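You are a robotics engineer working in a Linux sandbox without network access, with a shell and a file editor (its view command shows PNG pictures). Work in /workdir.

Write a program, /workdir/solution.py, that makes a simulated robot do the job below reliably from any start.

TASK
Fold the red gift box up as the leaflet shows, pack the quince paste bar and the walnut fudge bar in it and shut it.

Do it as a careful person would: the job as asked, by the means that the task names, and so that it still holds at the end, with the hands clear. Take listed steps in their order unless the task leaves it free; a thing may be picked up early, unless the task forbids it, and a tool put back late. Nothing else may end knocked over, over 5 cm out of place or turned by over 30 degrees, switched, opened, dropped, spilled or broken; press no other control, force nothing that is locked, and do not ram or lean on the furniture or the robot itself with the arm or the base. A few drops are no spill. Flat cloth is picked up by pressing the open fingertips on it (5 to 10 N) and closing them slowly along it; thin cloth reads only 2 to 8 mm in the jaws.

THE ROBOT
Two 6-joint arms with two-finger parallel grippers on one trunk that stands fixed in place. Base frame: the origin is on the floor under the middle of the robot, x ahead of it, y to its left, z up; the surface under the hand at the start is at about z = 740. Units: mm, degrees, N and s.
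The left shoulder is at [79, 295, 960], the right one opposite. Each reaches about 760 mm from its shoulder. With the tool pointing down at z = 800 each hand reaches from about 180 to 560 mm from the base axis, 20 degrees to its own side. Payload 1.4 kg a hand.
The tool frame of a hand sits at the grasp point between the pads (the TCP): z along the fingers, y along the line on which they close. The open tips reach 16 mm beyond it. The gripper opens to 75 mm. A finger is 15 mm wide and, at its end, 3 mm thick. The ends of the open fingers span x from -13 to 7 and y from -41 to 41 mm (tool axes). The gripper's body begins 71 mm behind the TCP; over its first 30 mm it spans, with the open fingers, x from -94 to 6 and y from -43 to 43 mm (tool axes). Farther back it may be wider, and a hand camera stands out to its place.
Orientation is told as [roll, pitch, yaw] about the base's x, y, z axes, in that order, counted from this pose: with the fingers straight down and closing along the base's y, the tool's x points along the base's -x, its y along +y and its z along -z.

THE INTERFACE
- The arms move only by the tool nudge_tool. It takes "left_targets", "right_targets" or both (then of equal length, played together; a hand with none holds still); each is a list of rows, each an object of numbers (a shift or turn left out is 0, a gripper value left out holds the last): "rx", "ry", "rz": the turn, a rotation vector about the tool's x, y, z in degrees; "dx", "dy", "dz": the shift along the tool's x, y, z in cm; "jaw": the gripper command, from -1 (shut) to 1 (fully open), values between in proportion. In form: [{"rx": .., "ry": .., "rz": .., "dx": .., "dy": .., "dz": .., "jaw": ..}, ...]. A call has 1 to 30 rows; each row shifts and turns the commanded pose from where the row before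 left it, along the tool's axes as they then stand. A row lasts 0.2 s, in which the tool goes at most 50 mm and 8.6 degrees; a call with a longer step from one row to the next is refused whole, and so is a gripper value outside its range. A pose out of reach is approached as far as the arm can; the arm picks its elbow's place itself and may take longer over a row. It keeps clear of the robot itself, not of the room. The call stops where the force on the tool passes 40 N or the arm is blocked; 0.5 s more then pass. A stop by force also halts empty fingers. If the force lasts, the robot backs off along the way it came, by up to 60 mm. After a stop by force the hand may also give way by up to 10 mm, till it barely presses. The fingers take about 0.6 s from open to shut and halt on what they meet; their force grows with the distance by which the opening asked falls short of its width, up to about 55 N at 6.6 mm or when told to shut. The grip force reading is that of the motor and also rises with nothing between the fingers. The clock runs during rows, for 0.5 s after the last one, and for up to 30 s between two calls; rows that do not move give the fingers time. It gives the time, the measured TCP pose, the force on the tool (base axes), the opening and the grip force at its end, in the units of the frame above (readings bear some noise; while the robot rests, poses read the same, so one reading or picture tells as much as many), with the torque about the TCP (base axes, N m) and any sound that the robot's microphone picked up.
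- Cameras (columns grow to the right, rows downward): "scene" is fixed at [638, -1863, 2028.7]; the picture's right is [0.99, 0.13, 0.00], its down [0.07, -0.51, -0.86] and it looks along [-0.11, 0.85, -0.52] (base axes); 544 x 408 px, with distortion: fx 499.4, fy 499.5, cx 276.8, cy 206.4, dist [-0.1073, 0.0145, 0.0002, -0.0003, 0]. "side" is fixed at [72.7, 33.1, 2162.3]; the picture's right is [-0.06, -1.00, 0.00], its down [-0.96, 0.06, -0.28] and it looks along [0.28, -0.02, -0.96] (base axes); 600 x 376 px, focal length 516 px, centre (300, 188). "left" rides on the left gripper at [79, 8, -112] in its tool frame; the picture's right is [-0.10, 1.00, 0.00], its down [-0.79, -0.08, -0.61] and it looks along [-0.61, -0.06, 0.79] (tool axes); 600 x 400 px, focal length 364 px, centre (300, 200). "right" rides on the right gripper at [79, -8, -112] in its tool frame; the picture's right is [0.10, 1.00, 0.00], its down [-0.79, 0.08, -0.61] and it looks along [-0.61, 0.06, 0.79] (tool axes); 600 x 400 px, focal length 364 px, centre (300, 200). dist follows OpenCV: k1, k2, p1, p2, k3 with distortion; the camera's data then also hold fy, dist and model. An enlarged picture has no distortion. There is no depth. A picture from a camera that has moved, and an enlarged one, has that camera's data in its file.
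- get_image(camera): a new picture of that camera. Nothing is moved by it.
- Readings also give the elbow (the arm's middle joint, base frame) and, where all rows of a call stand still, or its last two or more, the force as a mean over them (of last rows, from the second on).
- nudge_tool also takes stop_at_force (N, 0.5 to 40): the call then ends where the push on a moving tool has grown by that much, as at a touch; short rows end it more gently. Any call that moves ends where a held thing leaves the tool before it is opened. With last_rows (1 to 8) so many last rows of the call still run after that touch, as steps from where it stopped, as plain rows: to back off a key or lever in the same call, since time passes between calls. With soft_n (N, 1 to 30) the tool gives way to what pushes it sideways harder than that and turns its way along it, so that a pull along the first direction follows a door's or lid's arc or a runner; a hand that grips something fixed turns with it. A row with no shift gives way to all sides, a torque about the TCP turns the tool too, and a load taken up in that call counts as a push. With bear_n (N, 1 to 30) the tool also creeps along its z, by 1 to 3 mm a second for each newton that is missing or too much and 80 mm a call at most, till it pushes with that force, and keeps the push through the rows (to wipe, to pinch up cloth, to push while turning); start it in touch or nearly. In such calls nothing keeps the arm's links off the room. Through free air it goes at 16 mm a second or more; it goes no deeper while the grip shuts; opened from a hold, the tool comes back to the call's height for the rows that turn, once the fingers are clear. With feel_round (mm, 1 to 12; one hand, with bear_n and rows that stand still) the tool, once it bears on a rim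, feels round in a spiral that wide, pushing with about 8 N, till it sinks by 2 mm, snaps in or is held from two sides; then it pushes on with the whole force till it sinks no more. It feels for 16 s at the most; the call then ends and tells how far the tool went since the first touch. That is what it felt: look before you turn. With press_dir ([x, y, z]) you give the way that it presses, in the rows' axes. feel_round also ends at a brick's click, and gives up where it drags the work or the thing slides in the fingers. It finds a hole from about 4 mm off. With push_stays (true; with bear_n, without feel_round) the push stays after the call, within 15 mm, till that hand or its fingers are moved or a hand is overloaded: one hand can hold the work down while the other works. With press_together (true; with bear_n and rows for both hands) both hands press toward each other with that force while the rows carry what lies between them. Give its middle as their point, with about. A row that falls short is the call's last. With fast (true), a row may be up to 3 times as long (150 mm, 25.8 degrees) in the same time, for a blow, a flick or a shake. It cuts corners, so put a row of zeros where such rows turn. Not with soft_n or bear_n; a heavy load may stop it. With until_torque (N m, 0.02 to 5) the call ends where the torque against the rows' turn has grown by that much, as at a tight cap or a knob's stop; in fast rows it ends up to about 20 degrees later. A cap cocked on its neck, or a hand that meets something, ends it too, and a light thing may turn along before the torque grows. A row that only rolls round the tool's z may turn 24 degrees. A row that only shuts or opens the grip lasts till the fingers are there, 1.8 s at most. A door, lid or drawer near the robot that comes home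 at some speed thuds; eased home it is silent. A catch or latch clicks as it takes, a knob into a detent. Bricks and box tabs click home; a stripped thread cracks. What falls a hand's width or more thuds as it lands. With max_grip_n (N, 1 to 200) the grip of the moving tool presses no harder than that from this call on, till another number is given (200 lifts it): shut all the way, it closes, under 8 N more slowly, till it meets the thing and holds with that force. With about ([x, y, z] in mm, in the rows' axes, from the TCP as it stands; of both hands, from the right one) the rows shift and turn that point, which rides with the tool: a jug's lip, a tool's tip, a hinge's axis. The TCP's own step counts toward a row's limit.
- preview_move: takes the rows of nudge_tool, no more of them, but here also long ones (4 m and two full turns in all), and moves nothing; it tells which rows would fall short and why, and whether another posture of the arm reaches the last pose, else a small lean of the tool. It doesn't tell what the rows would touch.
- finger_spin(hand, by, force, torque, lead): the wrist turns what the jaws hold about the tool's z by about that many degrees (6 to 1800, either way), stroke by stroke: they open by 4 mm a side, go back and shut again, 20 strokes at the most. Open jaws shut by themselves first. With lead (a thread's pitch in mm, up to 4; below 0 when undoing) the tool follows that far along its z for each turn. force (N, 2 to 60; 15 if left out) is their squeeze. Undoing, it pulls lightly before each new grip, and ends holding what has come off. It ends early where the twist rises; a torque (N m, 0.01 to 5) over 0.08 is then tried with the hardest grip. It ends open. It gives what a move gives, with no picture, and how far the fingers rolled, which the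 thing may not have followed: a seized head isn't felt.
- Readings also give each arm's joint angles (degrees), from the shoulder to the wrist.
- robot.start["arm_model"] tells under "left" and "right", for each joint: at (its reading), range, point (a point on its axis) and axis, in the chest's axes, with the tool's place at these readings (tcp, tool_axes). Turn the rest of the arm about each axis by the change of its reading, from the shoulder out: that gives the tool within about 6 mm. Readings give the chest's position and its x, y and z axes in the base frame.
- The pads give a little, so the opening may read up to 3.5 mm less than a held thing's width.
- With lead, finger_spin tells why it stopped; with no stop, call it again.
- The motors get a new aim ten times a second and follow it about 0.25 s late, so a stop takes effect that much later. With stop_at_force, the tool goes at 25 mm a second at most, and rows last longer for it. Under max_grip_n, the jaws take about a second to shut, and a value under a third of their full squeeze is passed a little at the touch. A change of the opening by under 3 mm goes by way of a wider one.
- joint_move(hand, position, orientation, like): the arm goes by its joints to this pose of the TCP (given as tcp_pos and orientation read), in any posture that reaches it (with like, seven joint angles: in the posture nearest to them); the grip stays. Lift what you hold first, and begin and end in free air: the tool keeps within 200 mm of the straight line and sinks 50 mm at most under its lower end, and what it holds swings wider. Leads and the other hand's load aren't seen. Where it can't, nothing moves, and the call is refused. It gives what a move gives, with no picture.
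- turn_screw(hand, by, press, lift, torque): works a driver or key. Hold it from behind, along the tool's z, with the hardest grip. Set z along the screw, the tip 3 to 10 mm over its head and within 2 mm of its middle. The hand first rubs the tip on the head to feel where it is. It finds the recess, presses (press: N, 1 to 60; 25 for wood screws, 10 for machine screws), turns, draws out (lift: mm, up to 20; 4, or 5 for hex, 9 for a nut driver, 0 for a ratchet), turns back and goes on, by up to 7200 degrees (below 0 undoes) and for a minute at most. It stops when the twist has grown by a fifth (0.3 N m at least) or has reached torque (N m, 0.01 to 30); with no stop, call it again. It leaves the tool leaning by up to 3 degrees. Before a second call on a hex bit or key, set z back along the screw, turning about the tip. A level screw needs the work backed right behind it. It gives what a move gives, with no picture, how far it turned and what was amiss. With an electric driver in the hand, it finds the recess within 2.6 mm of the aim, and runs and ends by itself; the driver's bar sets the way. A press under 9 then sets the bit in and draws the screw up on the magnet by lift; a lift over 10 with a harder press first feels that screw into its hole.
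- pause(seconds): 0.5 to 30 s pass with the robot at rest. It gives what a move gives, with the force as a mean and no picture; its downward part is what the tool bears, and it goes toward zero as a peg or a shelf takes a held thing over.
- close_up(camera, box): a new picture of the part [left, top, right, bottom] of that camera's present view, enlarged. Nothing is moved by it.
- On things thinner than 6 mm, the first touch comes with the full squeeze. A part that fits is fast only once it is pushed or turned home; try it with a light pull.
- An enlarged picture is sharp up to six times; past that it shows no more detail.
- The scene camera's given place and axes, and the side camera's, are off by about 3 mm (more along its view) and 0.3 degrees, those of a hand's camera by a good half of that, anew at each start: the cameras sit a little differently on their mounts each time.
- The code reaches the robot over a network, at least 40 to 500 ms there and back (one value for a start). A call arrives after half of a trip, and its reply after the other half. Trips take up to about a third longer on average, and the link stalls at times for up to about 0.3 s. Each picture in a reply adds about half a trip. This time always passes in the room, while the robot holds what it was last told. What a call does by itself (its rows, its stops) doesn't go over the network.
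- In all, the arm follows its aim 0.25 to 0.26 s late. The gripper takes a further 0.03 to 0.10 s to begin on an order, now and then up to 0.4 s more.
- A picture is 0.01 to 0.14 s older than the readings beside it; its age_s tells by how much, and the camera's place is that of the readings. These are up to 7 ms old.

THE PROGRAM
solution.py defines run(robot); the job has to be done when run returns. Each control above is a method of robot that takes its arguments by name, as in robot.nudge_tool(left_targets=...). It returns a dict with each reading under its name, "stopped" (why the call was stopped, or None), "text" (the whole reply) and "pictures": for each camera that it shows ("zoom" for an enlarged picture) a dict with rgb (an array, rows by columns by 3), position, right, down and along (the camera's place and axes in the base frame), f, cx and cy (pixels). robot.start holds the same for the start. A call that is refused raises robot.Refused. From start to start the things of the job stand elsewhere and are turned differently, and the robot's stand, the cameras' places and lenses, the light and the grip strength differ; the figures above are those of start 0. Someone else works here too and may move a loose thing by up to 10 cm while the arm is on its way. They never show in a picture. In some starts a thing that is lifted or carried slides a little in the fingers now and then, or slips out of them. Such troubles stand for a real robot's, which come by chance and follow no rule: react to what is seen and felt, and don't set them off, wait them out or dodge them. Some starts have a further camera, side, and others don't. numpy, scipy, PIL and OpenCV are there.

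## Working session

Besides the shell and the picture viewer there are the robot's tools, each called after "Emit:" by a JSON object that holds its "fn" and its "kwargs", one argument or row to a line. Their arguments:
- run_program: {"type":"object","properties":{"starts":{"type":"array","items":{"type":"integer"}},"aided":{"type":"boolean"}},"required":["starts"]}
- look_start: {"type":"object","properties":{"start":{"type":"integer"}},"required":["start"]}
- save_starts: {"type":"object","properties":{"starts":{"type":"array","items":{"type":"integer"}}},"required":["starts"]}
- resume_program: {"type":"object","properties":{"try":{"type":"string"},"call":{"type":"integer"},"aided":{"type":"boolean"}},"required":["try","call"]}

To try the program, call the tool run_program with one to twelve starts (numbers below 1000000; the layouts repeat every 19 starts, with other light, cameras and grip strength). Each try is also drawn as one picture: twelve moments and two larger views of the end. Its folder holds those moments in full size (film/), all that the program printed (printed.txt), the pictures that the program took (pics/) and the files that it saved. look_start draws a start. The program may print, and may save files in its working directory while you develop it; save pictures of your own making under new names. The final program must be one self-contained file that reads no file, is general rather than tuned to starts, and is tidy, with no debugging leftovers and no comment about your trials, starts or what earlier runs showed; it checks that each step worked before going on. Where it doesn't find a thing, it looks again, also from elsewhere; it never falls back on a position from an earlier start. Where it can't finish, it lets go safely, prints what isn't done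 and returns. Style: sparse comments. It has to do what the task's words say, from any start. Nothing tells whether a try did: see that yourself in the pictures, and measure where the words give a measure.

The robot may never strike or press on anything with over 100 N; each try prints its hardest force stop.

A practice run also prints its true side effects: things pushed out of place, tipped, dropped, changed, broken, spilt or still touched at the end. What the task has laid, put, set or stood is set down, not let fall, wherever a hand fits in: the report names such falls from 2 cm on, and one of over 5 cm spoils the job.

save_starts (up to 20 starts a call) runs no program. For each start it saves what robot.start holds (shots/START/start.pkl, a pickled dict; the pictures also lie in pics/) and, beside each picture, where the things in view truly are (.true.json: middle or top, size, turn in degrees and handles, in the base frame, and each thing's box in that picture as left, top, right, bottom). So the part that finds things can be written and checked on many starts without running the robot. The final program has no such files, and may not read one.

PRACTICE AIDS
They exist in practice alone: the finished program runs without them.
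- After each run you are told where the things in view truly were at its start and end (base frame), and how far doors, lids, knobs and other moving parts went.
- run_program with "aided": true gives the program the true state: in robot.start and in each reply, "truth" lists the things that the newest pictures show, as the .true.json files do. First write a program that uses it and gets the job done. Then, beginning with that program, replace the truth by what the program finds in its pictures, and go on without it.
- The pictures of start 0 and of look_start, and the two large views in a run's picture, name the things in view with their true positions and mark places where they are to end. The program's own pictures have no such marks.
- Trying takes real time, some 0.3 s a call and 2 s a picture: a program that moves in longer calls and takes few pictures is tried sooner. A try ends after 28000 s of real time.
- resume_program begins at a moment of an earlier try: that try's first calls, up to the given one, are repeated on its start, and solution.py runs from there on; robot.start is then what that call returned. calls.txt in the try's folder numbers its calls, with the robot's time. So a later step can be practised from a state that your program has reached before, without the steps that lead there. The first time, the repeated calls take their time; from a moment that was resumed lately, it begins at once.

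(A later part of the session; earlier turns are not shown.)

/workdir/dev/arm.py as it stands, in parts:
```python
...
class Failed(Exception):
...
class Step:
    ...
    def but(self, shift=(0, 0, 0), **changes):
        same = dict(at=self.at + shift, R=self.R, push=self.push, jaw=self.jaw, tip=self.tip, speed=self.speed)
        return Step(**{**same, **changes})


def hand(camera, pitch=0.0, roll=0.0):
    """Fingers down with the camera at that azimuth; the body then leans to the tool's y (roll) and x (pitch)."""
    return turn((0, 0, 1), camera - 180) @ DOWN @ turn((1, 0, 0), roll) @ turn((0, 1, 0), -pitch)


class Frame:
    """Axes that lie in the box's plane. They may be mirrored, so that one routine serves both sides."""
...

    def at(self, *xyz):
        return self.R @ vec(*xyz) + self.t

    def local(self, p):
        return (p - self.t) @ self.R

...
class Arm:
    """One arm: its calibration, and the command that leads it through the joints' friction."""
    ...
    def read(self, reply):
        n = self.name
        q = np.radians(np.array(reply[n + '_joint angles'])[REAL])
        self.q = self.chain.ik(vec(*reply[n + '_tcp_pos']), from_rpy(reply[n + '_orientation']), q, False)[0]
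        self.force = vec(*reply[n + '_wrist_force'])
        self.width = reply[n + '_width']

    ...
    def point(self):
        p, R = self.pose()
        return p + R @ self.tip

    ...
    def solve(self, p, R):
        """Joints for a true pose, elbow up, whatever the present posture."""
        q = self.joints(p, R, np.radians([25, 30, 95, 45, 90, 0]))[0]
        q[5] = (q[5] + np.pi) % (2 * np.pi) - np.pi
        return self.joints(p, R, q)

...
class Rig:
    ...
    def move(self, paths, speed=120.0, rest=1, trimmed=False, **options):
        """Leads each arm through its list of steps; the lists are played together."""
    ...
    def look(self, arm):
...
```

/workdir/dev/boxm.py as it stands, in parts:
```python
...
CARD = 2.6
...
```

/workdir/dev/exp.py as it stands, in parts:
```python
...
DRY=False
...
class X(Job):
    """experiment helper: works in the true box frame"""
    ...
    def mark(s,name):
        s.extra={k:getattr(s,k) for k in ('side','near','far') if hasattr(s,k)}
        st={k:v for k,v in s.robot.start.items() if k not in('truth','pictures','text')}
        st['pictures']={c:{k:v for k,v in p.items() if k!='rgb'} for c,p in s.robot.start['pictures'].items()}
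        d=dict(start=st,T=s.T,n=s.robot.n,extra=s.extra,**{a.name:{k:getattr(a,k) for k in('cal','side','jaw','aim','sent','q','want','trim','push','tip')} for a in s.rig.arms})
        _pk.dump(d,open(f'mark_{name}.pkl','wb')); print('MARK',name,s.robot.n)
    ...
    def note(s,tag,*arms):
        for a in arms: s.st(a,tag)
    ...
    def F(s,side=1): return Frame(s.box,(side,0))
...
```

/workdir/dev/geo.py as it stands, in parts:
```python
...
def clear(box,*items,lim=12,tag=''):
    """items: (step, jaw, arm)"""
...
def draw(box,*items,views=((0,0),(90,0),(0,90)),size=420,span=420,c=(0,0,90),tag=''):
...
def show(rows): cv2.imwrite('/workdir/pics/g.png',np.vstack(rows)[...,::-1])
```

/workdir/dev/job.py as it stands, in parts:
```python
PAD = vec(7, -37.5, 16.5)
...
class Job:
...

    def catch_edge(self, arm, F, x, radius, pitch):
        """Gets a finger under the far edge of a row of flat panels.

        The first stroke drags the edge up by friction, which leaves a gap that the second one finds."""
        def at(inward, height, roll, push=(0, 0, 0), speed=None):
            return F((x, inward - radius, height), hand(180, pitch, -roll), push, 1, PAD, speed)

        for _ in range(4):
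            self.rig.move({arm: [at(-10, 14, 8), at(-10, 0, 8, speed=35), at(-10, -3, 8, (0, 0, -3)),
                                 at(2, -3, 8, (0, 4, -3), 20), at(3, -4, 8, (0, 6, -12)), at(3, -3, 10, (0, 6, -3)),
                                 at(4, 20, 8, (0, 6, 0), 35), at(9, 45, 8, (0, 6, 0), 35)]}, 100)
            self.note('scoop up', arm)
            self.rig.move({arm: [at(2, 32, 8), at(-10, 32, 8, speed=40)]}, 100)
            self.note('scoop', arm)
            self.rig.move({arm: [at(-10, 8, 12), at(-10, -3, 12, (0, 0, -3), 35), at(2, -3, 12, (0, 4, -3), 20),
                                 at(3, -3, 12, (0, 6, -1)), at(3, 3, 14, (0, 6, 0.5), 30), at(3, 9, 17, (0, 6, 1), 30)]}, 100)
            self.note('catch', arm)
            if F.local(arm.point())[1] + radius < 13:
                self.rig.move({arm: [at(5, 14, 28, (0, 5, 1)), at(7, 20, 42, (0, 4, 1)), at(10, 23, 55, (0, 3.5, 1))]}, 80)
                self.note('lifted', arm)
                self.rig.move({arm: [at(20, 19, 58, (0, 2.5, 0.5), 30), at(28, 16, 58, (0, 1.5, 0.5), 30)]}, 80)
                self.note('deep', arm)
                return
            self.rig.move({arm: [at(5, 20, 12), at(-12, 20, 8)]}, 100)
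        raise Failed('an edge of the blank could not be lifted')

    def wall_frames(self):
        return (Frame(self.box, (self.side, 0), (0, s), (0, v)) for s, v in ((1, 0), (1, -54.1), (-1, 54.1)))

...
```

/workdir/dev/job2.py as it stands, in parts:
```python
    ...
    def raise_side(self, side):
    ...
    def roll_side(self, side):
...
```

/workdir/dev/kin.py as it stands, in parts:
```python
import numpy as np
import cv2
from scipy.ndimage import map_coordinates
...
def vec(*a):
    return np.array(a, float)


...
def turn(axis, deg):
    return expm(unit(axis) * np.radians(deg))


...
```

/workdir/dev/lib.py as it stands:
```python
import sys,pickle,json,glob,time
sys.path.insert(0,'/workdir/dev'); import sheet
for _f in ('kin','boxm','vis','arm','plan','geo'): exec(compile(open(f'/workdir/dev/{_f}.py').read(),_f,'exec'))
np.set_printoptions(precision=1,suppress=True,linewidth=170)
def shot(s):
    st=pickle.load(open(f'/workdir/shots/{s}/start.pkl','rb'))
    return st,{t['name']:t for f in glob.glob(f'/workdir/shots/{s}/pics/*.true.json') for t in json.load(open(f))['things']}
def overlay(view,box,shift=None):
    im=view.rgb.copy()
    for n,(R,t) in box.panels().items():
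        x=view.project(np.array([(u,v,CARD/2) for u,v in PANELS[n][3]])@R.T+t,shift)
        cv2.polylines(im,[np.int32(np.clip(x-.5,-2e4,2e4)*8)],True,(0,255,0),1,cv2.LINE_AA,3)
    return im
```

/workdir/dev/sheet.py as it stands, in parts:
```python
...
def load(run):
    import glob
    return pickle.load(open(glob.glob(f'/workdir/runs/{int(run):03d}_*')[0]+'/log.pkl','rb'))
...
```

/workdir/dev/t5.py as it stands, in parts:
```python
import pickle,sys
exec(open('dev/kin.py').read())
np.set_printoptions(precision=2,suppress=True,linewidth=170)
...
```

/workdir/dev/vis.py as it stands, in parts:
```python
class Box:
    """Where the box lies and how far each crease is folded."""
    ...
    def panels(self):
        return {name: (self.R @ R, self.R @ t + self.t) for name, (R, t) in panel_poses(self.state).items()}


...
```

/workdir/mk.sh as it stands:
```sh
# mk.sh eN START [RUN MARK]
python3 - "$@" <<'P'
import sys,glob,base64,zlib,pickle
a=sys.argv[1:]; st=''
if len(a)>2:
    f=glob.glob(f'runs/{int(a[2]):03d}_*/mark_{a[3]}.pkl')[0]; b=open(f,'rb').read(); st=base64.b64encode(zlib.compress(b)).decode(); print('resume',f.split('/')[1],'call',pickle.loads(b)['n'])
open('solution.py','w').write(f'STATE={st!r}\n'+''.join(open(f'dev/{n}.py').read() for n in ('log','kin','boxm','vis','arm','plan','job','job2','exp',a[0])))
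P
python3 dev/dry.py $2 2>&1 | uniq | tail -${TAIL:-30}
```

Emit:
{"fn": "resume_program", "kwargs": {
  "try": "058_start17",
  "call": 130,
  "aided": true
}}

```text
start 17: the program ran to its end; ended at 395 s after 25 calls; force stops 0; side effects: gift box is still touched; picture: runs/059_start17/film.png
truly, at the start (base frame, mm): red gift box middle [458.0, -45.0, 741.0], turned -49.0 degrees; quince paste bar middle [435.0, 341.0, 749.0], turned -130.0 degrees; red gift box inside top [461.0, -43.0, 743.0], turned -49.0 degrees; walnut fudge bar middle [392.0, -300.0, 749.0], turned -36.0 degrees; red gift box left inner wall middle [333.0, 101.0, 741.0], turned to 0.0 degrees (shut 90.0, open 0.0); red gift box left wall top middle [356.0, 74.0, 741.0], turned to 0.0 degrees (shut 90.0, open 0.0); red gift box left front ear middle [322.0, -18.0, 741.0], turned to -0.0 degrees (shut 90.0, open 0.0); red gift box left outer wall middle [379.0, 47.0, 741.0], turned to -0.0 degrees (shut 90.0, open 0.0); red gift box left back ear middle [452.0, 93.0, 741.0], turned to 0.0 degrees (shut 90.0, open 0.0); red gift box front wall middle [392.0, -101.0, 741.0], turned to 0.0 degrees (shut 90.0, open 0.0); red gift box left lid wing middle [522.0, 143.0, 741.0], turned to 0.0 degrees (shut 90.0, open 0.0); red gift box back wall middle [524.0, 11.0, 741.0], turned to -0.0 degrees (shut 90.0, open 0.0); red gift box right front ear middle [464.0, -183.0, 741.0], turned to -0.0 degrees (shut 90.0, open 0.0); red gift box lid middle [588.0, 66.0, 741.0], turned to -0.0 degrees (shut 90.0, open 0.0); red gift box right outer wall middle [536.0, -137.0, 741.0], turned to -0.0 degrees (shut 90.0, open 0.0)
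truly, at the end (base frame, mm): red gift box middle [427.0, -3.0, 741.0], turned -92.0 degrees; quince paste bar middle [435.0, 341.0, 749.0], turned -130.0 degrees; red gift box inside top [431.0, -3.0, 743.0], turned -92.0 degrees; walnut fudge bar middle [392.0, -300.0, 749.0], turned -36.0 degrees; red gift box left inner wall middle [430.0, 78.0, 776.0], turned to 100.2 degrees (shut 90.0, open 0.0); red gift box left outer wall middle [430.0, 85.0, 774.0], turned to 89.7 degrees (shut 90.0, open 0.0); red gift box left front ear middle [401.0, 83.0, 772.0], turned to 89.5 degrees (shut 90.0, open 0.0); red gift box front wall middle [374.0, -2.0, 774.0], turned to 91.2 degrees (shut 90.0, open 0.0); red gift box left wall top middle [430.0, 82.0, 807.0], turned to 79.1 degrees (shut 90.0, open 0.0); red gift box back wall middle [485.0, -5.0, 774.0], turned to 83.1 degrees (shut 90.0, open 0.0); red gift box right front ear middle [395.0, -87.0, 772.0], turned to 91.0 degrees (shut 90.0, open 0.0); red gift box right back ear middle [459.0, -88.0, 775.0], turned to 93.7 degrees (shut 90.0, open 0.0); red gift box lid middle [501.0, -5.0, 857.0], turned to -6.1 degrees (shut 90.0, open 0.0); red gift box right lid wing middle [498.0, -106.0, 857.0], turned to 0.0 degrees (shut 90.0, open 0.0); red gift box left lid wing middle [503.0, 95.0, 857.0], turned to 1.3 degrees (shut 90.0, open 0.0); red gift box right outer wall middle [424.0, -124.0, 742.0], turned to 0.1 degrees (shut 90.0, open 0.0)
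truly, parts that move: red gift box left inner wall turns from 90 (shut) to 0 (open) degrees: 0 at the start, 0 to 100.2 on the way, 100.2 at the end; red gift box left wall top turns from 90 (shut) to 0 (open) degrees: 0 at the start, 0 to 79.2 on the way, 79.1 at the end; red gift box left front ear turns from 90 (shut) to 0 (open) degrees: -0 at the start, -0 to 89.5 on the way, 89.5 at the end; red gift box left outer wall turns from 90 (shut) to 0 (open) degrees: -0 at the start, -0 to 89.7 on the way, 89.7 at the end; red gift box left back ear turns from 90 (shut) to 0 (open) degrees: 0 at the start, 0 to 89.5 on the way, 89.4 at the end; red gift box front wall turns from 90 (shut) to 0 (open) degrees: 0 at the start, 0 to 91.2 on the way, 91.2 at the end; red gift box left lid wing turns from 90 (shut) to 0 (open) degrees: 0 at the start, 0 to 1.4 on the way, 1.3 at the end; red gift box back wall turns from 90 (shut) to 0 (open) degrees: -0 at the start, -0 to 83.3 on the way, 83.1 at the end
L=90 bearL=89 front=85 back=83 fearR=98 bearR=94 box 427,-3,741 -92 0
roll 20 r 143 tip (60 -16 112) err (10 11 -1) rot (1 -1 -2) F (2 -1 -2) w74.9 g0 | innerL=100 topL=79 fearL=89 outerL=90 bearL=89 front=85 back=83 fearR=98 bearR=94 box 427,-3,741 -92 0
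roll 45 r 144 tip (50 -20 88) err (3 15 13) rot (3 0 -1) F (2 -3 -1) w74.9 g0 | innerL=100 topL=79 fearL=89 outerL=90 bearL=89 front=85 back=83 fearR=98 bearR=94 box 427,-3,741 -92 0
roll 70 r 145 tip (47 -21 66) err (-5 15 19) rot (3 2 0) F (2 -3 1) w74.9 g0 | innerL=100 topL=79 fearL=89 outerL=90 bearL=89 front=85 back=83 fearR=98 bearR=94 box 427,-3,741 -92 0
roll 95 r 146 tip (54 -20 45) err (-16 14 21) rot (3 4 1) F (1 -3 -1) w74.9 g0 | innerL=100 topL=79 fearL=89 outerL=90 bearL=89 front=85 back=83 fearR=98 bearR=94 box 427,-3,741 -92 0
roll 120 r 147 tip (67 -15 27) err (-25 10 20) rot (3 5 2) F (2 -3 0) w66.2 g0 | innerL=100 topL=79 fearL=89 outerL=90 bearL=89 front=85 back=83 fearR=98 innerR=0.5 bearR=94 box 427,-3,741 -92 0
roll 140 r 148 tip (78 -12 17) err (-26 7 17) rot (1 5 2) F (0 1 2) w48.4 g0 | innerL=100 topL=79 fearL=89 outerL=90 bearL=89 front=85 back=83 fearR=98 innerR=0.5 bearR=94 box 427,-3,741 -92 0
roll 160 r 149 tip (87 -7 15) err (-22 3 10) rot (0 4 1) F (0 0 2) w28.2 g0 | innerL=100 topL=79 fearL=89 outerL=90 bearL=89 front=85 back=83 fearR=87 innerR=0.5 bearR=94 box 427,-3,741 -92 0
w15 r 150 tip (87 -9 26) err (-3 5 4) rot (1 1 0) F (-1 2 -2) w15.1 g0 | innerL=100 topL=79 fearL=89 outerL=90 bearL=89 front=85 back=83 fearR=82 innerR=0.5 bearR=94 box 427,-3,741 -92 0
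pinched r 151 tip (85 -10 25) err (-1 5 5) rot (1 0 0) F (-3 2 0) w2.0 g29 | innerL=100 topL=79 fearL=89 outerL=90 bearL=89 front=84 back=83 fearR=91 bearR=94 box 427,-3,741 -92 0
down r 152 tip (84 -11 5) err (0 7 19) rot (1 -1 -1) F (-1 -1 15) w3.0 g7 | innerL=100 topL=79 fearL=90 outerL=90 bearL=90 front=91 back=83 fearR=91 innerR=0.5 bearR=94 box 427,-3,741 -92 0
open r 153 tip (91 -15 7) err (-7 11 17) rot (2 1 -1) F (2 -1 -1) w25.7 g0 | innerL=100 topL=79 fearL=90 outerL=90 bearL=89 front=91 back=83 fearR=91 innerR=0.5 bearR=94 box 427,-3,741 -92 0
rolled r 154 tip (87 -53 150) err (-3 3 0) rot (1 1 0) F (1 -1 -2) w47.9 g0 | innerL=100 topL=79 fearL=90 outerL=90 bearL=89 front=91 wingL=1.3 back=83 fearR=91 lid=-6 bearR=94 box 427,-3,741 -92 0
MARK rollR 154
   look innerL=100 topL=79 fearL=90 outerL=90 bearL=89 front=91 wingL=1.3 back=83 fearR=91 lid=-6 bearR=94 box 427,-3,741 -92 0
real time 100.1 calls 155
```

```bash
cd /workdir; cat > pr.sh <<'E'
# pr.sh N [drop-regex]: the first N lines of the last run's prints, shortened
cat $(ls -d runs/* | tail -1)/printed.txt | sed -E "s/ (${2:-zzz})=[-0-9.]+//g" | cut -c1-200 | head -${1:-50}
E
sh pr.sh 12 'innerL|topL|fearL|outerL|bearL|wingL|front|back|fearR|bearR|lid'; grep -E "scoop|catch|deep|side" runs/053*/printed.txt | sed -E 's/ (fearL|bearL|wingL|front|back|fearR|bearR|lid)=[-0-9.]+//g' | cut -c1-200
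```

```text
   look box 426,-2,741 -91 0
scoop up r 133 tip (209 -6 47) err (6 1 -2) rot (1 -1 0) F (4 -1 -2) w75.1 g0 | outerR=8 topR=13 innerR=13 box 426,-2,741 -91 0
scoop r 134 tip (232 -6 31) err (2 1 1) rot (0 0 0) F (-1 2 -2) w75.1 g0 | outerR=0.6 topR=-0.6 innerR=-0.7 box 426,-2,741 -91 0
catch r 135 tip (219 -10 9) err (1 5 0) rot (1 0 0) F (3 4 -1) w75.1 g0 | outerR=2.3 topR=1.7 innerR=1.5 box 426,-2,741 -91 0
lifted r 136 tip (200 -11 31) err (13 6 -8) rot (0 -4 -2) F (0 -1 2) w75.1 g0 | innerR=0.5 box 426,-3,741 -91 0
deep r 137 tip (190 -9 19) err (5 4 -3) rot (0 -1 -1) F (1 -1 2) w75.1 g0 | innerR=0.5 box 426,-3,741 -91 0
side 45 r 138 tip (160 -2 90) err (9 0 -9) rot (0 -2 -1) F (0 1 -2) w75.1 g0 | box 426,-3,741 -92 0
side 90 r 139 tip (80 -10 117) err (8 6 -1) rot (1 -1 -1) F (0 -2 -2) w30.1 g0 | box 427,-3,741 -92 0
side off r 140 tip (217 -4 154) err (0 2 -1) rot (0 0 0) F (0 -1 -3) w30.1 g0 | box 427,-3,741 -92 0
MARK outerR 140
roll 0 r 141 tip (86 -12 115) err (6 8 -2) rot (1 -1 -1) F (1 0 -3) w0.1 g38 | box 427,-3,741 -92 0
roll 0 r 142 tip (79 -11 115) err (6 7 -2) rot (0 -1 -1) F (-1 4 -1) w74.9 g0 | box 427,-3,741 -92 0
scoop up l 91 tip (-208 -6 46) err (-6 0 -1) rot (0 1 0) F (-5 1 -1) w75.1 | innerL=13 topL=14 outerL=8 box 423,-3,741 -91 0
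scoop l 92 tip (-231 -7 30) err (-1 1 2) rot (0 0 1) F (2 4 -1) w75.1 | outerL=0.8 box 423,-3,741 -91 0
catch l 93 tip (-217 -11 10) err (-2 5 -1) rot (1 0 0) F (-3 4 -1) w75.1 | innerL=1.9 topL=2.2 outerL=2.7 box 423,-3,741 -91 0
deep l 94 tip (-201 -9 6) err (-2 3 0) rot (0 1 0) F (-3 1 2) w75.1 | innerL=2.7 topL=3 outerL=5 box 423,-3,741 -91 0
side 45 l 95 tip (-163 -9 84) err (-5 3 -3) rot (1 2 1) F (-1 0 -3) w75.1 | innerL=7 topL=8 outerL=42 box 423,-3,741 -91 0
side 90 l 96 tip (-83 -10 117) err (-6 4 -2) rot (1 1 0) F (-1 0 -2) w30.2 | innerL=6 topL=6 outerL=87 box 423,-3,741 -91 0
side off l 97 tip (-218 -7 154) err (2 1 0) rot (0 -1 0) F (-1 -1 -1) w30.2 | innerL=1.4 outerL=45 box 423,-2,741 -91 0
    x.pin(-1); x.look((-130,0,30),w=95); x.fold_ears(-1); x.mark('earsL'); x.square_up(-1); x.mark('square'); x.raise_side(-1); x.mark('outer'); x.roll_side(-1); x.mark('rollL'); x.look(w=200)
  File "solution.py", line 914, in roll_side
```

```bash
cd /workdir; python3 - <<'P'
s=open('dev/job.py').read()
a=s.index("    def catch_edge"); b=s.index("    def wall_frames")
s=s[:a]+'''    def catch_edge(self, arm, F, x, radius, pitch):
        """Gets a finger under the far edge of a row of flat panels.

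        The first stroke drags the edge up by friction, which leaves a gap that the second one finds."""
        def at(inward, height, roll, push=(0, 0, 0), speed=None):
            return F((x, inward - radius, height), hand(180, pitch, -roll), push, 1, PAD, speed)
        top = 18 + radius / 3
        for _ in range(4):
            self.rig.move({arm: [at(-10, 14, 8), at(-10, 0, 8, speed=35), at(-10, -3, 8, (0, 0, -3)),
                                 at(2, -3, 8, (0, 4, -3), 20), at(3, -4, 8, (0, 6, -12)), at(3, -3, 10, (0, 6, -3)),
                                 at(4, 0.33 * top, 8, (0, 6, 0), 35), at(10, 0.72 * top, 8, (0, 6, 0), 35),
                                 at(21, top, 8, (0, 6, 0), 35)]}, 100, rest=8)
            self.note('scoop up', arm)
            self.rig.move({arm: [at(8, 0.8 * top, 8), at(-14, 0.6 * top, 8, speed=50), at(-16, 14, 50)]}, 100)
            self.note('scoop', arm)
            self.rig.move({arm: [at(-14, 0, 50, (0, 0, -1), 35), at(8, 0, 50, (0, 1, -1), 30), at(24, 5, 55, (0, 1, 0), 30)]}, 100)
            self.note('deep', arm)
            if F.local(arm.point())[1] + radius > 13:
                return
            self.rig.move({arm: [at(-12, 10, 50), at(-12, 20, 8)]}, 100)
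        raise Failed('an edge of the blank could not be lifted')

'''+s[b:]
open('dev/job.py','w').write(s)
P
cat > dev/e24.py <<'E'
def go(robot):
    x=X(robot)
    x.look((160,0,10),w=70)
    x.raise_side(1); x.mark('outerR')
    if DRY or x.T['outerR']>30: x.roll_side(1); x.mark('rollR'); x.look(w=200)
E
HIT=1 sh mk.sh e24 17 58 earsR
```

```text
resume 058_start17 call 130
call 149 touch r/fearR/fing@0
call 152 touch r/front/body@0 r/fearR/body@0 r/outerR/fing@0 r/topR/fing@0 r/innerR/body@0 r/fearR/fing@1 r/bearR/fing@3
call 153 touch r/outerR/fing@0
sim time 50.80000000000011
```

Emit:
{"fn": "resume_program", "kwargs": {
  "try": "058_start17",
  "call": 130,
  "aided": true
}}

```text
start 17: the program crashed; ended at 400 s after 23 calls; force stops 1, the hardest at 40 N; side effects: gift box right side is still touched; gift box right inner is still touched; picture: runs/060_start17/film.png
truly, at the start (base frame, mm): red gift box middle [458.0, -45.0, 741.0], turned -49.0 degrees; quince paste bar middle [435.0, 341.0, 749.0], turned -130.0 degrees; red gift box inside top [461.0, -43.0, 743.0], turned -49.0 degrees; walnut fudge bar middle [392.0, -300.0, 749.0], turned -36.0 degrees; red gift box left inner wall middle [333.0, 101.0, 741.0], turned to 0.0 degrees (shut 90.0, open 0.0); red gift box left wall top middle [356.0, 74.0, 741.0], turned to 0.0 degrees (shut 90.0, open 0.0); red gift box left front ear middle [322.0, -18.0, 741.0], turned to -0.0 degrees (shut 90.0, open 0.0); red gift box left outer wall middle [379.0, 47.0, 741.0], turned to -0.0 degrees (shut 90.0, open 0.0); red gift box left back ear middle [452.0, 93.0, 741.0], turned to 0.0 degrees (shut 90.0, open 0.0); red gift box front wall middle [392.0, -101.0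, 741.0], turned to 0.0 degrees (shut 90.0, open 0.0); red gift box left lid wing middle [522.0, 143.0, 741.0], turned to 0.0 degrees (shut 90.0, open 0.0); red gift box back wall middle [524.0, 11.0, 741.0], turned to -0.0 degrees (shut 90.0, open 0.0); red gift box right front ear middle [464.0, -183.0, 741.0], turned to -0.0 degrees (shut 90.0, open 0.0); red gift box lid middle [588.0, 66.0, 741.0], turned to -0.0 degrees (shut 90.0, open 0.0); red gift box right outer wall middle [536.0, -137.0, 741.0], turned to -0.0 degrees (shut 90.0, open 0.0)
truly, at the end (base frame, mm): red gift box middle [430.0, -4.0, 741.0], turned -91.0 degrees; quince paste bar middle [435.0, 341.0, 749.0], turned -130.0 degrees; red gift box inside top [434.0, -4.0, 743.0], turned -91.0 degrees; walnut fudge bar middle [391.0, -300.0, 749.0], turned -35.0 degrees; red gift box right inner wall middle [428.0, -79.0, 777.0], turned to 92.8 degrees (shut 90.0, open 0.0); red gift box right outer wall middle [428.0, -92.0, 774.0], turned to 90.6 degrees (shut 90.0, open 0.0); red gift box right front ear middle [395.0, -87.0, 775.0], turned to 93.5 degrees (shut 90.0, open 0.0); red gift box right wall top middle [428.0, -88.0, 807.0], turned to 75.9 degrees (shut 90.0, open 0.0); red gift box right back ear middle [462.0, -88.0, 775.0], turned to 93.1 degrees (shut 90.0, open 0.0); red gift box left inner wall middle [431.0, 78.0, 776.0], turned to 100.1 degrees (shut 90.0, open 0.0); red gift box left outer wall middle [431.0, 85.0, 774.0], turned to 89.6 degrees (shut 90.0, open 0.0); red gift box front wall middle [373.0, -3.0, 774.0], turned to 84.6 degrees (shut 90.0, open 0.0); red gift box left wall top middle [431.0, 81.0, 807.0], turned to 79.1 degrees (shut 90.0, open 0.0);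 red gift box back wall middle [487.0, -5.0, 774.0], turned to 83.3 degrees (shut 90.0, open 0.0); red gift box right lid wing middle [501.0, -106.0, 857.0], turned to 0.0 degrees (shut 90.0, open 0.0); red gift box lid middle [503.0, -5.0, 857.0], turned to -6.3 degrees (shut 90.0, open 0.0)
truly, parts that move: red gift box left inner wall turns from 90 (shut) to 0 (open) degrees: 0 at the start, 0 to 100.1 on the way, 100.1 at the end; red gift box left wall top turns from 90 (shut) to 0 (open) degrees: 0 at the start, 0 to 79.1 on the way, 79.1 at the end; red gift box left front ear turns from 90 (shut) to 0 (open) degrees: -0 at the start, -0 to -0 on the way, -0 at the end; red gift box left outer wall turns from 90 (shut) to 0 (open) degrees: -0 at the start, -0 to 89.6 on the way, 89.6 at the end; red gift box left back ear turns from 90 (shut) to 0 (open) degrees: 0 at the start, 0 to 0 on the way, 0 at the end; red gift box front wall turns from 90 (shut) to 0 (open) degrees: 0 at the start, 0 to 84.7 on the way, 84.6 at the end; red gift box left lid wing turns from 90 (shut) to 0 (open) degrees: 0 at the start, 0 to 1.3 on the way, 1.3 at the end; red gift box back wall turns from 90 (shut) to 0 (open) degrees: -0 at the start, -0 to 83.3 on the way, 83.3 at the end
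id=-6 outerR=83 topR=24 innerR=6 bearR=94 box 428,-3,741 -91 0
roll 20 r 146 tip (61 -13 112) err (9 6 -1) rot (1 -1 -2) F (1 -2 -2) w74.7 g0 | innerL=100 topL=79 outerL=90 front=85 back=83 fearR=98 lid=-6 outerR=91 topR=25 innerR=6 bearR=94 box 428,-3,741 -91 0
roll 45 r 147 tip (46 -13 98) err (7 6 3) rot (1 0 -1) F (3 -3 2) w74.8 g0 | innerL=100 topL=79 outerL=90 front=85 back=83 fearR=98 lid=-6 outerR=91 topR=40 innerR=13 bearR=95 box 428,-3,741 -91 0
roll 70 r 148 tip (38 -13 78) err (4 6 7) rot (1 0 0) F (1 -3 3) w74.8 g0 | innerL=100 topL=79 outerL=90 front=85 back=83 fearR=98 lid=-6 outerR=91 topR=64 innerR=13 bearR=94 box 428,-3,741 -91 0
roll 95 r 149 tip (43 -13 55) err (-5 6 11) rot (2 1 1) F (3 -3 3) w74.8 g0 | innerL=100 topL=79 outerL=90 front=85 back=83 fearR=98 lid=-6 outerR=88 topR=85 innerR=21 bearR=94 box 428,-3,741 -91 0
roll 120 r 150 tip (55 -13 32) err (-12 6 15) rot (2 2 1) F (1 -3 2) w66.4 g0 | innerL=100 topL=79 outerL=90 front=85 back=83 fearR=90 lid=-6 outerR=88 topR=89 innerR=51 bearR=89 box 428,-3,741 -91 0
roll 140 r 151 tip (64 -8 23) err (-12 1 11) rot (0 2 2) F (-2 0 4) w48.2 g0 | innerL=100 topL=79 outerL=90 front=85 back=83 fearR=89 lid=-6 outerR=89 topR=89 innerR=64 bearR=90 box 428,-3,741 -91 0
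roll 160 r 152 tip (71 -7 20) err (-7 -1 5) rot (-1 2 1) F (-2 0 3) w28.1 g0 | innerL=100 topL=79 outerL=90 front=85 back=83 fearR=89 lid=-6 outerR=89 topR=89 innerR=76 bearR=89 box 428,-3,741 -91 0
real time 99.5 calls 153
Traceback (most recent call last):
  File "solution.py", line 957, in run
    try: go(robot)
         ~~^^^^^^^
  File "solution.py", line 1033, in go
    if DRY or x.T['outerR']>30: x.roll_side(1); x.mark('rollR'); x.look(w=200)
                                ~~~~~~~~~~~^^^
  File "solution.py", line 914, in roll_side
    self.rig.move({arm: [pinch(15, 0, 30)]}, 40, rest=3)
    ~~~~~~~~~~~~~^^^^^^^^^^^^^^^^^^^^^^^^^^^^^^^^^^^^^^^
  File "solution.py", line 540, in move
    return self.play(rows, **options)
           ~~~~~~~~~^^^^^^^^^^^^^^^^^
  File "solution.py", line 509, in play
    raise Failed(reply['stopped'])
<run_path>.Failed: stopped in row 2 (left hand): the force on the tool passed its limit at 40 N (the readings are from after the stop); the commanded pose is now the measured one
```

```bash
cd /workdir; sh pr.sh 12 'innerL|topL|fearL|outerL|bearL|wingL|lid'
```

```text
   look front=85 back=83 fearR=98 bearR=94 box 426,-2,741 -91 0
scoop up r 134 tip (178 -9 64) err (25 4 -1) rot (1 -5 -2) F (1 0 -2) w75.1 g0 | front=85 back=83 fearR=98 outerR=0.7 topR=0.5 innerR=-1.5 bearR=94 box 426,-2,741 -91 0
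scoop r 135 tip (239 -4 13) err (0 -1 1) rot (-1 0 -1) F (-1 -2 2) w75.1 g0 | front=85 back=83 fearR=98 outerR=0.7 topR=0.5 innerR=-1.5 bearR=94 box 426,-3,741 -91 0
deep r 136 tip (221 6 0) err (-21 -12 5) rot (-3 4 3) F (11 0 6) w75.1 g0 | front=85 back=83 fearR=98 outerR=0.5 topR=0.8 innerR=-1.4 bearR=94 box 427,-2,741 -91 0
scoop up r 138 tip (189 -8 66) err (14 2 -3) rot (1 -2 -1) F (1 1 -1) w75.1 g0 | front=85 back=83 fearR=98 outerR=10 topR=36 innerR=13 bearR=94 box 427,-2,741 -91 0
scoop r 139 tip (240 -2 13) err (0 -4 1) rot (-1 0 -1) F (0 -2 1) w75.1 g0 | front=85 back=83 fearR=98 topR=15 innerR=1.2 bearR=94 box 427,-2,741 -91 0
deep r 140 tip (196 -9 4) err (3 3 1) rot (0 0 0) F (1 1 2) w75.1 g0 | front=85 back=83 fearR=98 outerR=0.9 topR=16 innerR=1.6 bearR=94 box 427,-3,741 -91 0
side 45 r 141 tip (163 -12 82) err (5 5 -2) rot (1 -1 -1) F (1 0 -3) w75.1 g0 | front=85 back=83 fearR=98 outerR=35 topR=25 innerR=6 bearR=94 box 428,-3,741 -91 0
side 90 r 142 tip (82 -11 116) err (6 4 -1) rot (0 -1 -1) F (1 -2 -2) w30.4 g0 | front=85 back=83 fearR=98 outerR=78 topR=26 innerR=7 bearR=94 box 428,-3,741 -91 0
side off r 143 tip (219 -9 155) err (-2 2 -1) rot (0 0 0) F (0 -1 -2) w30.4 g0 | front=85 back=83 fearR=98 outerR=40 topR=16 innerR=2.3 bearR=94 box 428,-3,741 -91 0
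MARK outerR 143
roll 0 r 144 tip (87 -12 114) err (6 5 -1) rot (1 0 -1) F (1 0 -3) w0.0 g38 | front=85 back=83 fearR=98 outerR=81 topR=20 innerR=4 bearR=94 box 428,-3,741 -91 0
```

```bash
cd /workdir; cat > dev/t27.py <<'E'
from lib import *
log=pickle.load(open(glob.glob('/workdir/runs/%03d_*/log.pkl'%int(sys.argv[1]))[0],'rb'))
for n,(name,k,r) in enumerate(log):
    if 'left_tcp_pos' in r: print(n,name,r['time_s'],[len(v) for v in k.values() if isinstance(v,list)],*[(r[h+'_tcp_pos'],r[h+'_wrist_force'],r[h+'_width']) for h in('left','right')])
print(log[-1][2]['text'])
E
python3 dev/t27.py 60 | cut -c1-200; ls runs/060*/film
```

```text
0 start 344.8 [] ([421.8, 35.1, 753.6], [-7.2, 3.8, 25.5], 0.1) ([385.9, -188.2, 833.2], [-0.7, 1.9, -1.8], 0.0)
2 nudge_tool 347.2 [8] ([421.9, 35.0, 753.6], [-6.1, 5.0, 24.1], 0.1) ([415.0, -196.0, 831.8], [-3.3, -0.7, 0.9], 75.1)
3 nudge_tool 353.9 [30] ([422.1, 34.9, 753.6], [-6.7, 3.6, 24.7], 0.1) ([411.8, -137.8, 841.4], [0.2, -0.7, -2.6], 75.1)
4 nudge_tool 354.9 [2] ([422.1, 34.9, 753.6], [-6.3, 3.4, 24.0], 0.1) ([411.9, -137.6, 841.6], [-0.2, -0.7, -2.0], 75.1)
5 nudge_tool 358.2 [13] ([422.3, 34.8, 753.6], [-6.4, 3.6, 23.5], 0.1) ([412.9, -233.9, 800.4], [-1.7, 0.9, 1.8], 75.1)
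6 nudge_tool 360.8 [10] ([422.9, 35.2, 753.7], [-6.5, 5.3, 25.6], 0.1) ([422.4, -211.9, 790.1], [-0.4, -10.7, 5.6], 75.1)
7 nudge_tool 363.4 [10] ([423.0, 35.1, 753.7], [-6.4, 4.4, 25.5], 0.1) ([415.5, -196.7, 792.6], [-2.9, -2.3, 0.6], 75.1)
8 nudge_tool 370.1 [30] ([423.2, 35.0, 753.7], [-5.5, 3.2, 24.3], 0.1) ([414.3, -147.1, 841.3], [1.3, -1.5, -1.3], 75.1)
9 nudge_tool 373.4 [13] ([423.3, 34.9, 753.7], [-6.5, 4.6, 24.4], 0.1) ([415.2, -233.9, 800.6], [-1.8, 0.5, 1.5], 75.1)
10 nudge_tool 376.0 [10] ([423.4, 34.8, 753.7], [-6.8, 4.9, 25.6], 0.1) ([408.3, -190.6, 793.8], [1.1, -1.2, 1.9], 75.1)
11 nudge_tool 378.1 [7] ([423.4, 34.8, 753.7], [-5.1, 4.7, 24.3], 0.1) ([408.5, -155.3, 873.8], [-0.3, -0.8, -2.8], 75.1)
12 nudge_tool 382.8 [20] ([423.4, 34.7, 753.6], [-6.2, 3.5, 24.2], 0.1) ([410.5, -78.1, 894.7], [-1.9, -1.3, -2.0], 30.4)
13 nudge_tool 385.8 [12] ([423.5, 34.6, 753.6], [-6.0, 3.7, 24.6], 0.1) ([411.3, -221.5, 927.4], [-0.7, 0.0, -2.2], 30.4)
14 nudge_tool 389.3 [14] ([423.6, 34.5, 753.6], [-5.7, 3.7, 24.3], 0.1) ([410.0, -96.7, 880.0], [0.2, -1.2, -3.5], 0.0)
15 nudge_tool 390.7 [4] ([423.6, 34.5, 753.6], [-5.7, 4.5, 24.1], 0.1) ([412.9, -119.0, 861.4], [2.8, 0.9, -1.1], 74.8)
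16 nudge_tool 391.9 [3] ([423.7, 34.5, 753.6], [-7.2, 4.2, 24.6], 0.1) ([408.7, -99.0, 860.0], [-2.0, -0.8, -1.8], 74.7)
17 nudge_tool 393.1 [3] ([423.7, 34.5, 753.6], [-6.6, 4.0, 24.6], 0.1) ([408.4, -82.9, 852.4], [-2.6, -2.9, 1.9], 74.8)
18 nudge_tool 394.3 [3] ([423.7, 34.4, 753.6], [-5.9, 3.6, 23.4], 0.1) ([408.4, -71.2, 839.2], [-2.7, -1.0, 2.7], 74.8)
19 nudge_tool 395.5 [3] ([423.8, 34.4, 753.6], [-5.7, 3.9, 24.2], 0.1) ([407.6, -69.5, 823.1], [-3.5, -3.2, 3.1], 74.8)
20 nudge_tool 396.7 [3] ([423.8, 34.3, 753.6], [-5.2, 4.7, 23.6], 0.1) ([407.2, -73.8, 802.5], [-3.3, -1.4, 2.0], 66.4)
21 nudge_tool 397.9 [3] ([424.2, 34.1, 753.5], [-6.2, 3.9, 23.5], 0.1) ([411.9, -73.2, 793.6], [-0.1, 2.1, 4.3], 48.2)
22 nudge_tool 398.9 [2] ([424.3, 34.0, 753.4], [-5.9, 3.9, 24.0], 0.1) ([414.6, -72.7, 790.0], [-0.2, 2.4, 2.8], 28.1)
23 nudge_tool 399.8 [4] ([427.0, 28.7, 757.9], [0.1, 0.9, 0.4], 0.1) ([415.7, -69.5, 792.2], [0.3, -1.5, 3.5], 17.7)
time_s: 399.8
left_tcp_pos: [427.0, 28.7, 757.9]
left_orientation: [-15.6, -30.2, 2.3]
left_wrist_force: [0.1, 0.9, 0.4]
left_wrist_torque: [-0.05, -0.07, -0.04]
left_width: 0.1
left_grip_force: 0.0
left_joint angles: [35.3, 38.5, 0.0, 112.9, -4.7, 94.8, 31.9]
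left_elbow: [208.5, 193.7, 1166.9]
right_tcp_pos: [415.7, -69.5, 792.2]
right_orientation: [3.6, -34.0, -4.1]
right_wrist_force: [0.3, -1.5, 3.5]
right_wrist_torque: [0.21, 0.08, 0.11]
right_width: 17.7
right_grip_force: 11.4
right_joint angles: [36.9, 29.8, 0.0, 116.4, 4.6, 108.6, 35.0]
right_elbow: [180.5, -204.8, 1187.5]
right joints allow a turn about the tool's z of: [80.0, -10.0]
chest position: [-0.1, 0.1, 960.0]
chest axes: [[1.0, 0.0, 0.0001], [0.0, 1.0, 0.0], [-0.0001, 0.0, 1.0]]
stops so far: 1, the hardest at 40 N
stopped in row 2 (left hand): the force on the tool passed its limit at 40 N (the readings are from after the stop); the commanded pose is now the measured one
00_342s.png
01_342s.png
02_361s.png
03_361s.png
04_361s.png
05_361s.png
06_383s.png
07_383s.png
08_383s.png
09_383s.png
10_400s.png
11_400s.png
```

View /workdir/runs/060_start17/film.png

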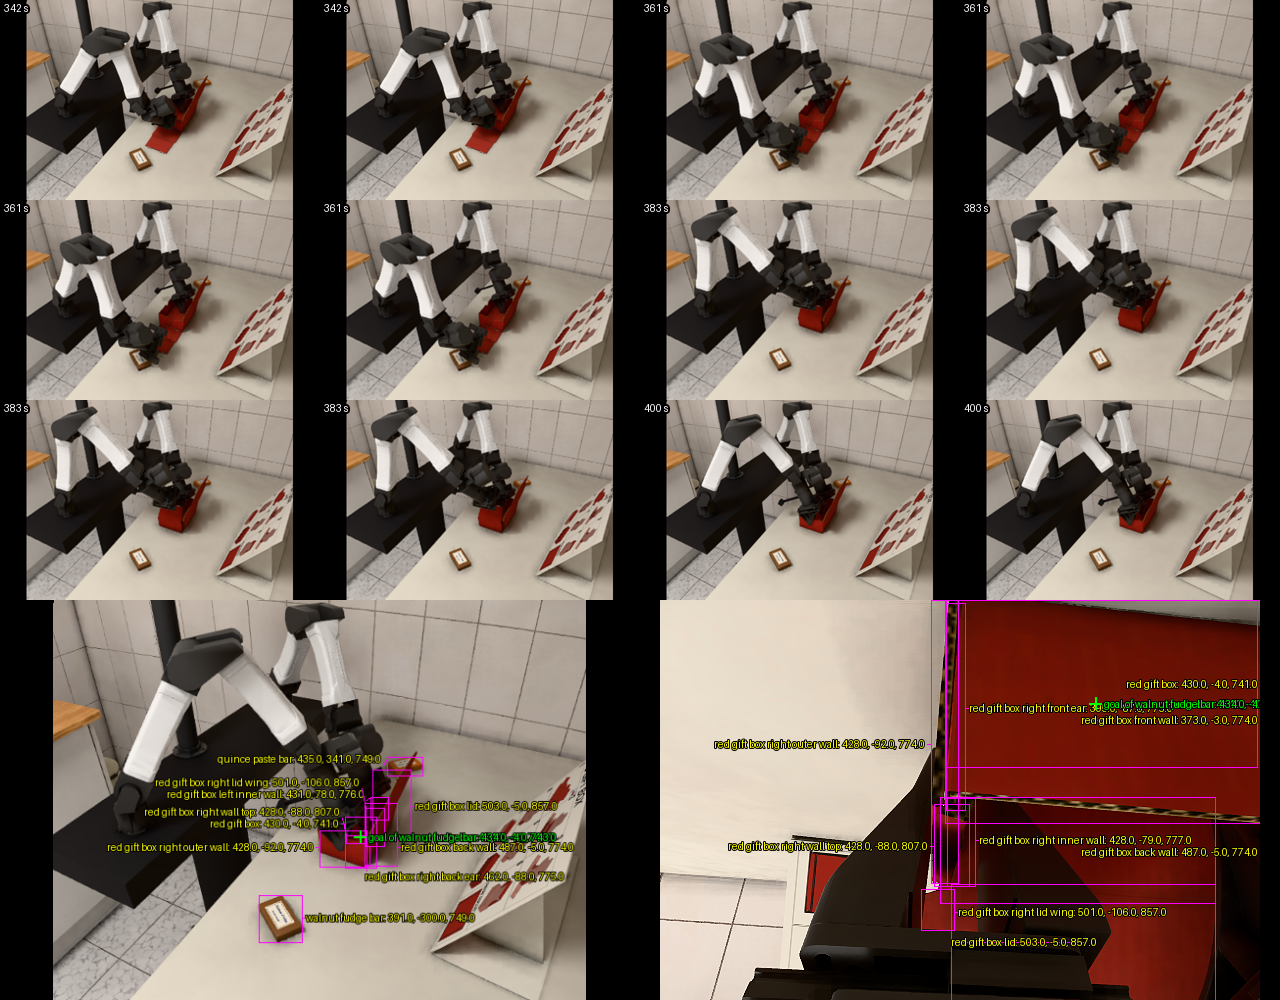

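```bash
cd /workdir; python3 - <<'P'
s=open('dev/job.py').read()
s=s.replace("""at(3, -4, 8, (0, 6, -12)), at(3, -3, 10, (0, 6, -3)),
                                 at(4, 0.33 * top, 8, (0, 6, 0), 35), at(10, 0.72 * top, 8, (0, 6, 0), 35),
                                 at(21, top, 8, (0, 6, 0), 35)]}, 100, rest=8)""","""at(3, -4, 8, (0, 7, -12)), at(3, -3, 10, (0, 8, -3)),
                                 at(4, 0.33 * top, 8, (0, 8, 0), 60), at(10, 0.72 * top, 8, (0, 8, 0), 70),
                                 at(19, top, 8, (0, 6, 0), 70)]}, 100, rest=5)""")
open('dev/job.py','w').write(s)
s=open('dev/arm.py').read()
s=s.replace('''    def at(self, *xyz):
        return self.R @ vec(*xyz) + self.t
''','''    def moved(self, origin, axis=(0, 0, 1), angle=0.0):
        new = copy(self)
        new.R, new.t = self.R @ turn(axis, angle), self.at(*origin)
        return new

    def at(self, *xyz):
        return self.R @ vec(*xyz) + self.t
''')
open('dev/arm.py','w').write(s)
s=open('dev/kin.py').read()
s=s.replace("import numpy as np\n","from copy import copy\n\nimport numpy as np\n",1)
open('dev/kin.py','w').write(s)
P
cat > dev/t28.py <<'E'
from lib import *
st,_=shot(17); A={1:Arm('right',st),-1:Arm('left',st)}
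rows=[]
for xc in (430,445):
  side=1
  box=Box(xc,0,-90,front=86,back=84,lid=-6,**{k+n:v for n in 'LR' for k,v in dict(fear=90,bear=90,outer=90,top=80,inner=100).items()})
  W=Frame(box,(0,1),(-side,0),(side*88.3,0))
  pin=W((-3, 121, CARD), hand(180, 30, 12), jaw=-1, tip=(7, 0, 16.5))
  F=W.moved((54.1+64.7*np.cos(np.radians(84)),11.7,66),(0,1,0),12)
  for pitch in (35,45):
    for th,az,w in ((0,20,75),(45,15,75),(90,0,75),(120,0,60),(140,0,40),(155,0,22)):
        c,s=np.cos(np.radians(th)),np.sin(np.radians(th))
        stp=F(vec(-46*s+2*c,-46*c-2*s,52),hand(270+az,pitch),jaw=w/37.5-1,tip=(-7,w/2+(3 if th<90 else 0),16.5))
        b=box.but(wingR=th)
        clear(b,(stp,None,A[side]),(pin,None,A[-side]),lim=8,tag=f'{xc} p{pitch} th={th} q={np.degrees(A[side].solve(stp.p,stp.R)[0]).round()}')
        if xc==445 and pitch==45 and th in(0,155): rows.append(draw(b,(stp,None,A[side]),(pin,None,A[-side]),span=440,c=(40,30,140)))
show(rows)
E
python3 dev/t28.py
```

```text
   REACH 47 [ 13.  77.  13. 102.  52. -97.]
430 p35 th=0 q=[ 13.  77.  13. 102.  52. -97.] | 0:wingR/tip 0(deep 4), 1:base/tip 0, 1:fearL/body 5, 1:outerL/body 1, 1:topL/body 1, 1:innerL/body 2
   REACH 21 [ 14.  71.  24.  98.  52. -91.]
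430 p35 th=45 q=[ 14.  71.  24.  98.  52. -91.] | 0:wingR/tip 0(deep 2), 1:base/tip 0, 1:fearL/body 5, 1:outerL/body 1, 1:topL/body 1, 1:innerL/body 2
430 p35 th=90 q=[ 17.  56.  50.  74.  53. -69.] | 0:wingR/fing 0, 1:base/tip 0, 1:fearL/body 5, 1:outerL/body 1, 1:topL/body 1, 1:innerL/body 2
430 p35 th=120 q=[ 20.  57.  48.  73.  53. -65.] | 0:tuck/body 0(deep 21), 0:wingR/fing 0, 1:base/tip 0, 1:fearL/body 5, 1:outerL/body 1, 1:topL/body 1, 1:innerL/body 2
430 p35 th=140 q=[ 21.  58.  46.  73.  53. -64.] | 0:tuck/body 0(deep 21), 0:wingR/fing 0(deep 25), 1:base/tip 0, 1:fearL/body 5, 1:outerL/body 1, 1:topL/body 1, 1:innerL/body 2
430 p35 th=155 q=[ 22.  59.  44.  73.  53. -63.] | 0:lid/tip 0(deep 24), 0:tuck/fing 0(deep 22), 0:wingR/fing 0(deep 25), 1:base/tip 0, 1:fearL/body 5, 1:outerL/body 1, 1:topL/body 1, 1:innerL/body 2
   REACH 62 [  10.   77.   19.  105.   44. -104.]
430 p45 th=0 q=[  10.   77.   19.  105.   44. -104.] | 0:wingR/tip 0(deep 2), 1:base/tip 0, 1:fearL/body 5, 1:outerL/body 1, 1:topL/body 1, 1:innerL/body 2
   REACH 14 [ 11.  90. -12. 116.  43. -95.]
430 p45 th=45 q=[ 11.  90. -12. 116.  43. -95.] | 0:wingR/tip 1, 1:base/tip 0, 1:fearL/body 5, 1:outerL/body 1, 1:topL/body 1, 1:innerL/body 2
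430 p45 th=90 q=[ 14.  52.  61.  65.  44. -70.] | 0:wingR/tip 1, 1:base/tip 0, 1:fearL/body 5, 1:outerL/body 1, 1:topL/body 1, 1:innerL/body 2
430 p45 th=120 q=[ 17.  52.  60.  62.  44. -66.] | 0:tuck/body 5, 0:wingR/tip 1, 1:base/tip 0, 1:fearL/body 5, 1:outerL/body 1, 1:topL/body 1, 1:innerL/body 2
430 p45 th=140 q=[ 18.  53.  59.  61.  44. -64.] | 0:tuck/body 0(deep 21), 0:wingR/tip 1(deep 25), 1:base/tip 0, 1:fearL/body 5, 1:outerL/body 1, 1:topL/body 1, 1:innerL/body 2
430 p45 th=155 q=[ 19.  53.  58.  61.  44. -63.] | 0:lid/tip 0(deep 24), 0:tuck/fing 0(deep 22), 0:wingR/fing 0(deep 25), 1:base/tip 0, 1:fearL/body 5, 1:outerL/body 1, 1:topL/body 1, 1:innerL/body 2
   REACH 73 [ 12.  80.  10. 106.  53. -99.]
445 p35 th=0 q=[ 12.  80.  10. 106.  53. -99.] | 0:wingR/tip 0(deep 4), 1:base/tip 0, 1:fearL/body 5, 1:outerL/body 1, 1:topL/body 1, 1:innerL/body 2
   REACH 37 [ 14.  73.  21.  99.  52. -92.]
445 p35 th=45 q=[ 14.  73.  21.  99.  52. -92.] | 0:wingR/tip 0(deep 2), 1:base/tip 0, 1:fearL/body 5, 1:outerL/body 1, 1:topL/body 1, 1:innerL/body 2
445 p35 th=90 q=[ 17.  62.  38.  80.  53. -69.] | 0:wingR/fing 0, 1:base/tip 0, 1:fearL/body 5, 1:outerL/body 1, 1:topL/body 1, 1:innerL/body 2
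445 p35 th=120 q=[ 19.  64.  35.  79.  53. -66.] | 0:tuck/body 0(deep 21), 0:wingR/fing 0, 1:base/tip 0, 1:fearL/body 5, 1:outerL/body 1, 1:topL/body 1, 1:innerL/body 2
445 p35 th=140 q=[ 21.  66.  31.  80.  53. -64.] | 0:tuck/body 0(deep 21), 0:wingR/fing 0(deep 25), 1:base/tip 0, 1:fearL/body 5, 1:outerL/body 1, 1:topL/body 1, 1:innerL/body 2
445 p35 th=155 q=[ 21.  68.  27.  82.  53. -64.] | 0:lid/tip 0(deep 24), 0:tuck/fing 0(deep 22), 0:wingR/fing 0(deep 25), 1:base/tip 0, 1:fearL/body 5, 1:outerL/body 1, 1:topL/body 1, 1:innerL/body 2
   REACH 72 [  10.   79.   16.  105.   44. -104.]
445 p45 th=0 q=[  10.   79.   16.  105.   44. -104.] | 0:wingR/tip 0(deep 2), 1:base/tip 0, 1:fearL/body 5, 1:outerL/body 1, 1:topL/body 1, 1:innerL/body 2
   REACH 72 [  10.   79.   16.  105.   44. -104.]
   REACH 35 [ 11.  75.  21. 101.  43. -96.]
445 p45 th=45 q=[ 11.  75.  21. 101.  43. -96.] | 0:wingR/tip 1, 1:base/tip 0, 1:fearL/body 5, 1:outerL/body 1, 1:topL/body 1, 1:innerL/body 2
445 p45 th=90 q=[ 14.  57.  52.  69.  44. -70.] | 0:wingR/tip 1, 1:base/tip 0, 1:fearL/body 5, 1:outerL/body 1, 1:topL/body 1, 1:innerL/body 2
445 p45 th=120 q=[ 16.  57.  51.  67.  44. -66.] | 0:tuck/body 5, 0:wingR/tip 1, 1:base/tip 0, 1:fearL/body 5, 1:outerL/body 1, 1:topL/body 1, 1:innerL/body 2
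445 p45 th=140 q=[ 18.  57.  50.  66.  44. -64.] | 0:tuck/body 0(deep 21), 0:wingR/tip 1(deep 25), 1:base/tip 0, 1:fearL/body 5, 1:outerL/body 1, 1:topL/body 1, 1:innerL/body 2
445 p45 th=155 q=[ 19.  58.  49.  66.  44. -63.] | 0:lid/tip 0(deep 24), 0:tuck/fing 0(deep 22), 0:wingR/fing 0(deep 25), 1:base/tip 0, 1:fearL/body 5, 1:outerL/body 1, 1:topL/body 1, 1:innerL/body 2
```

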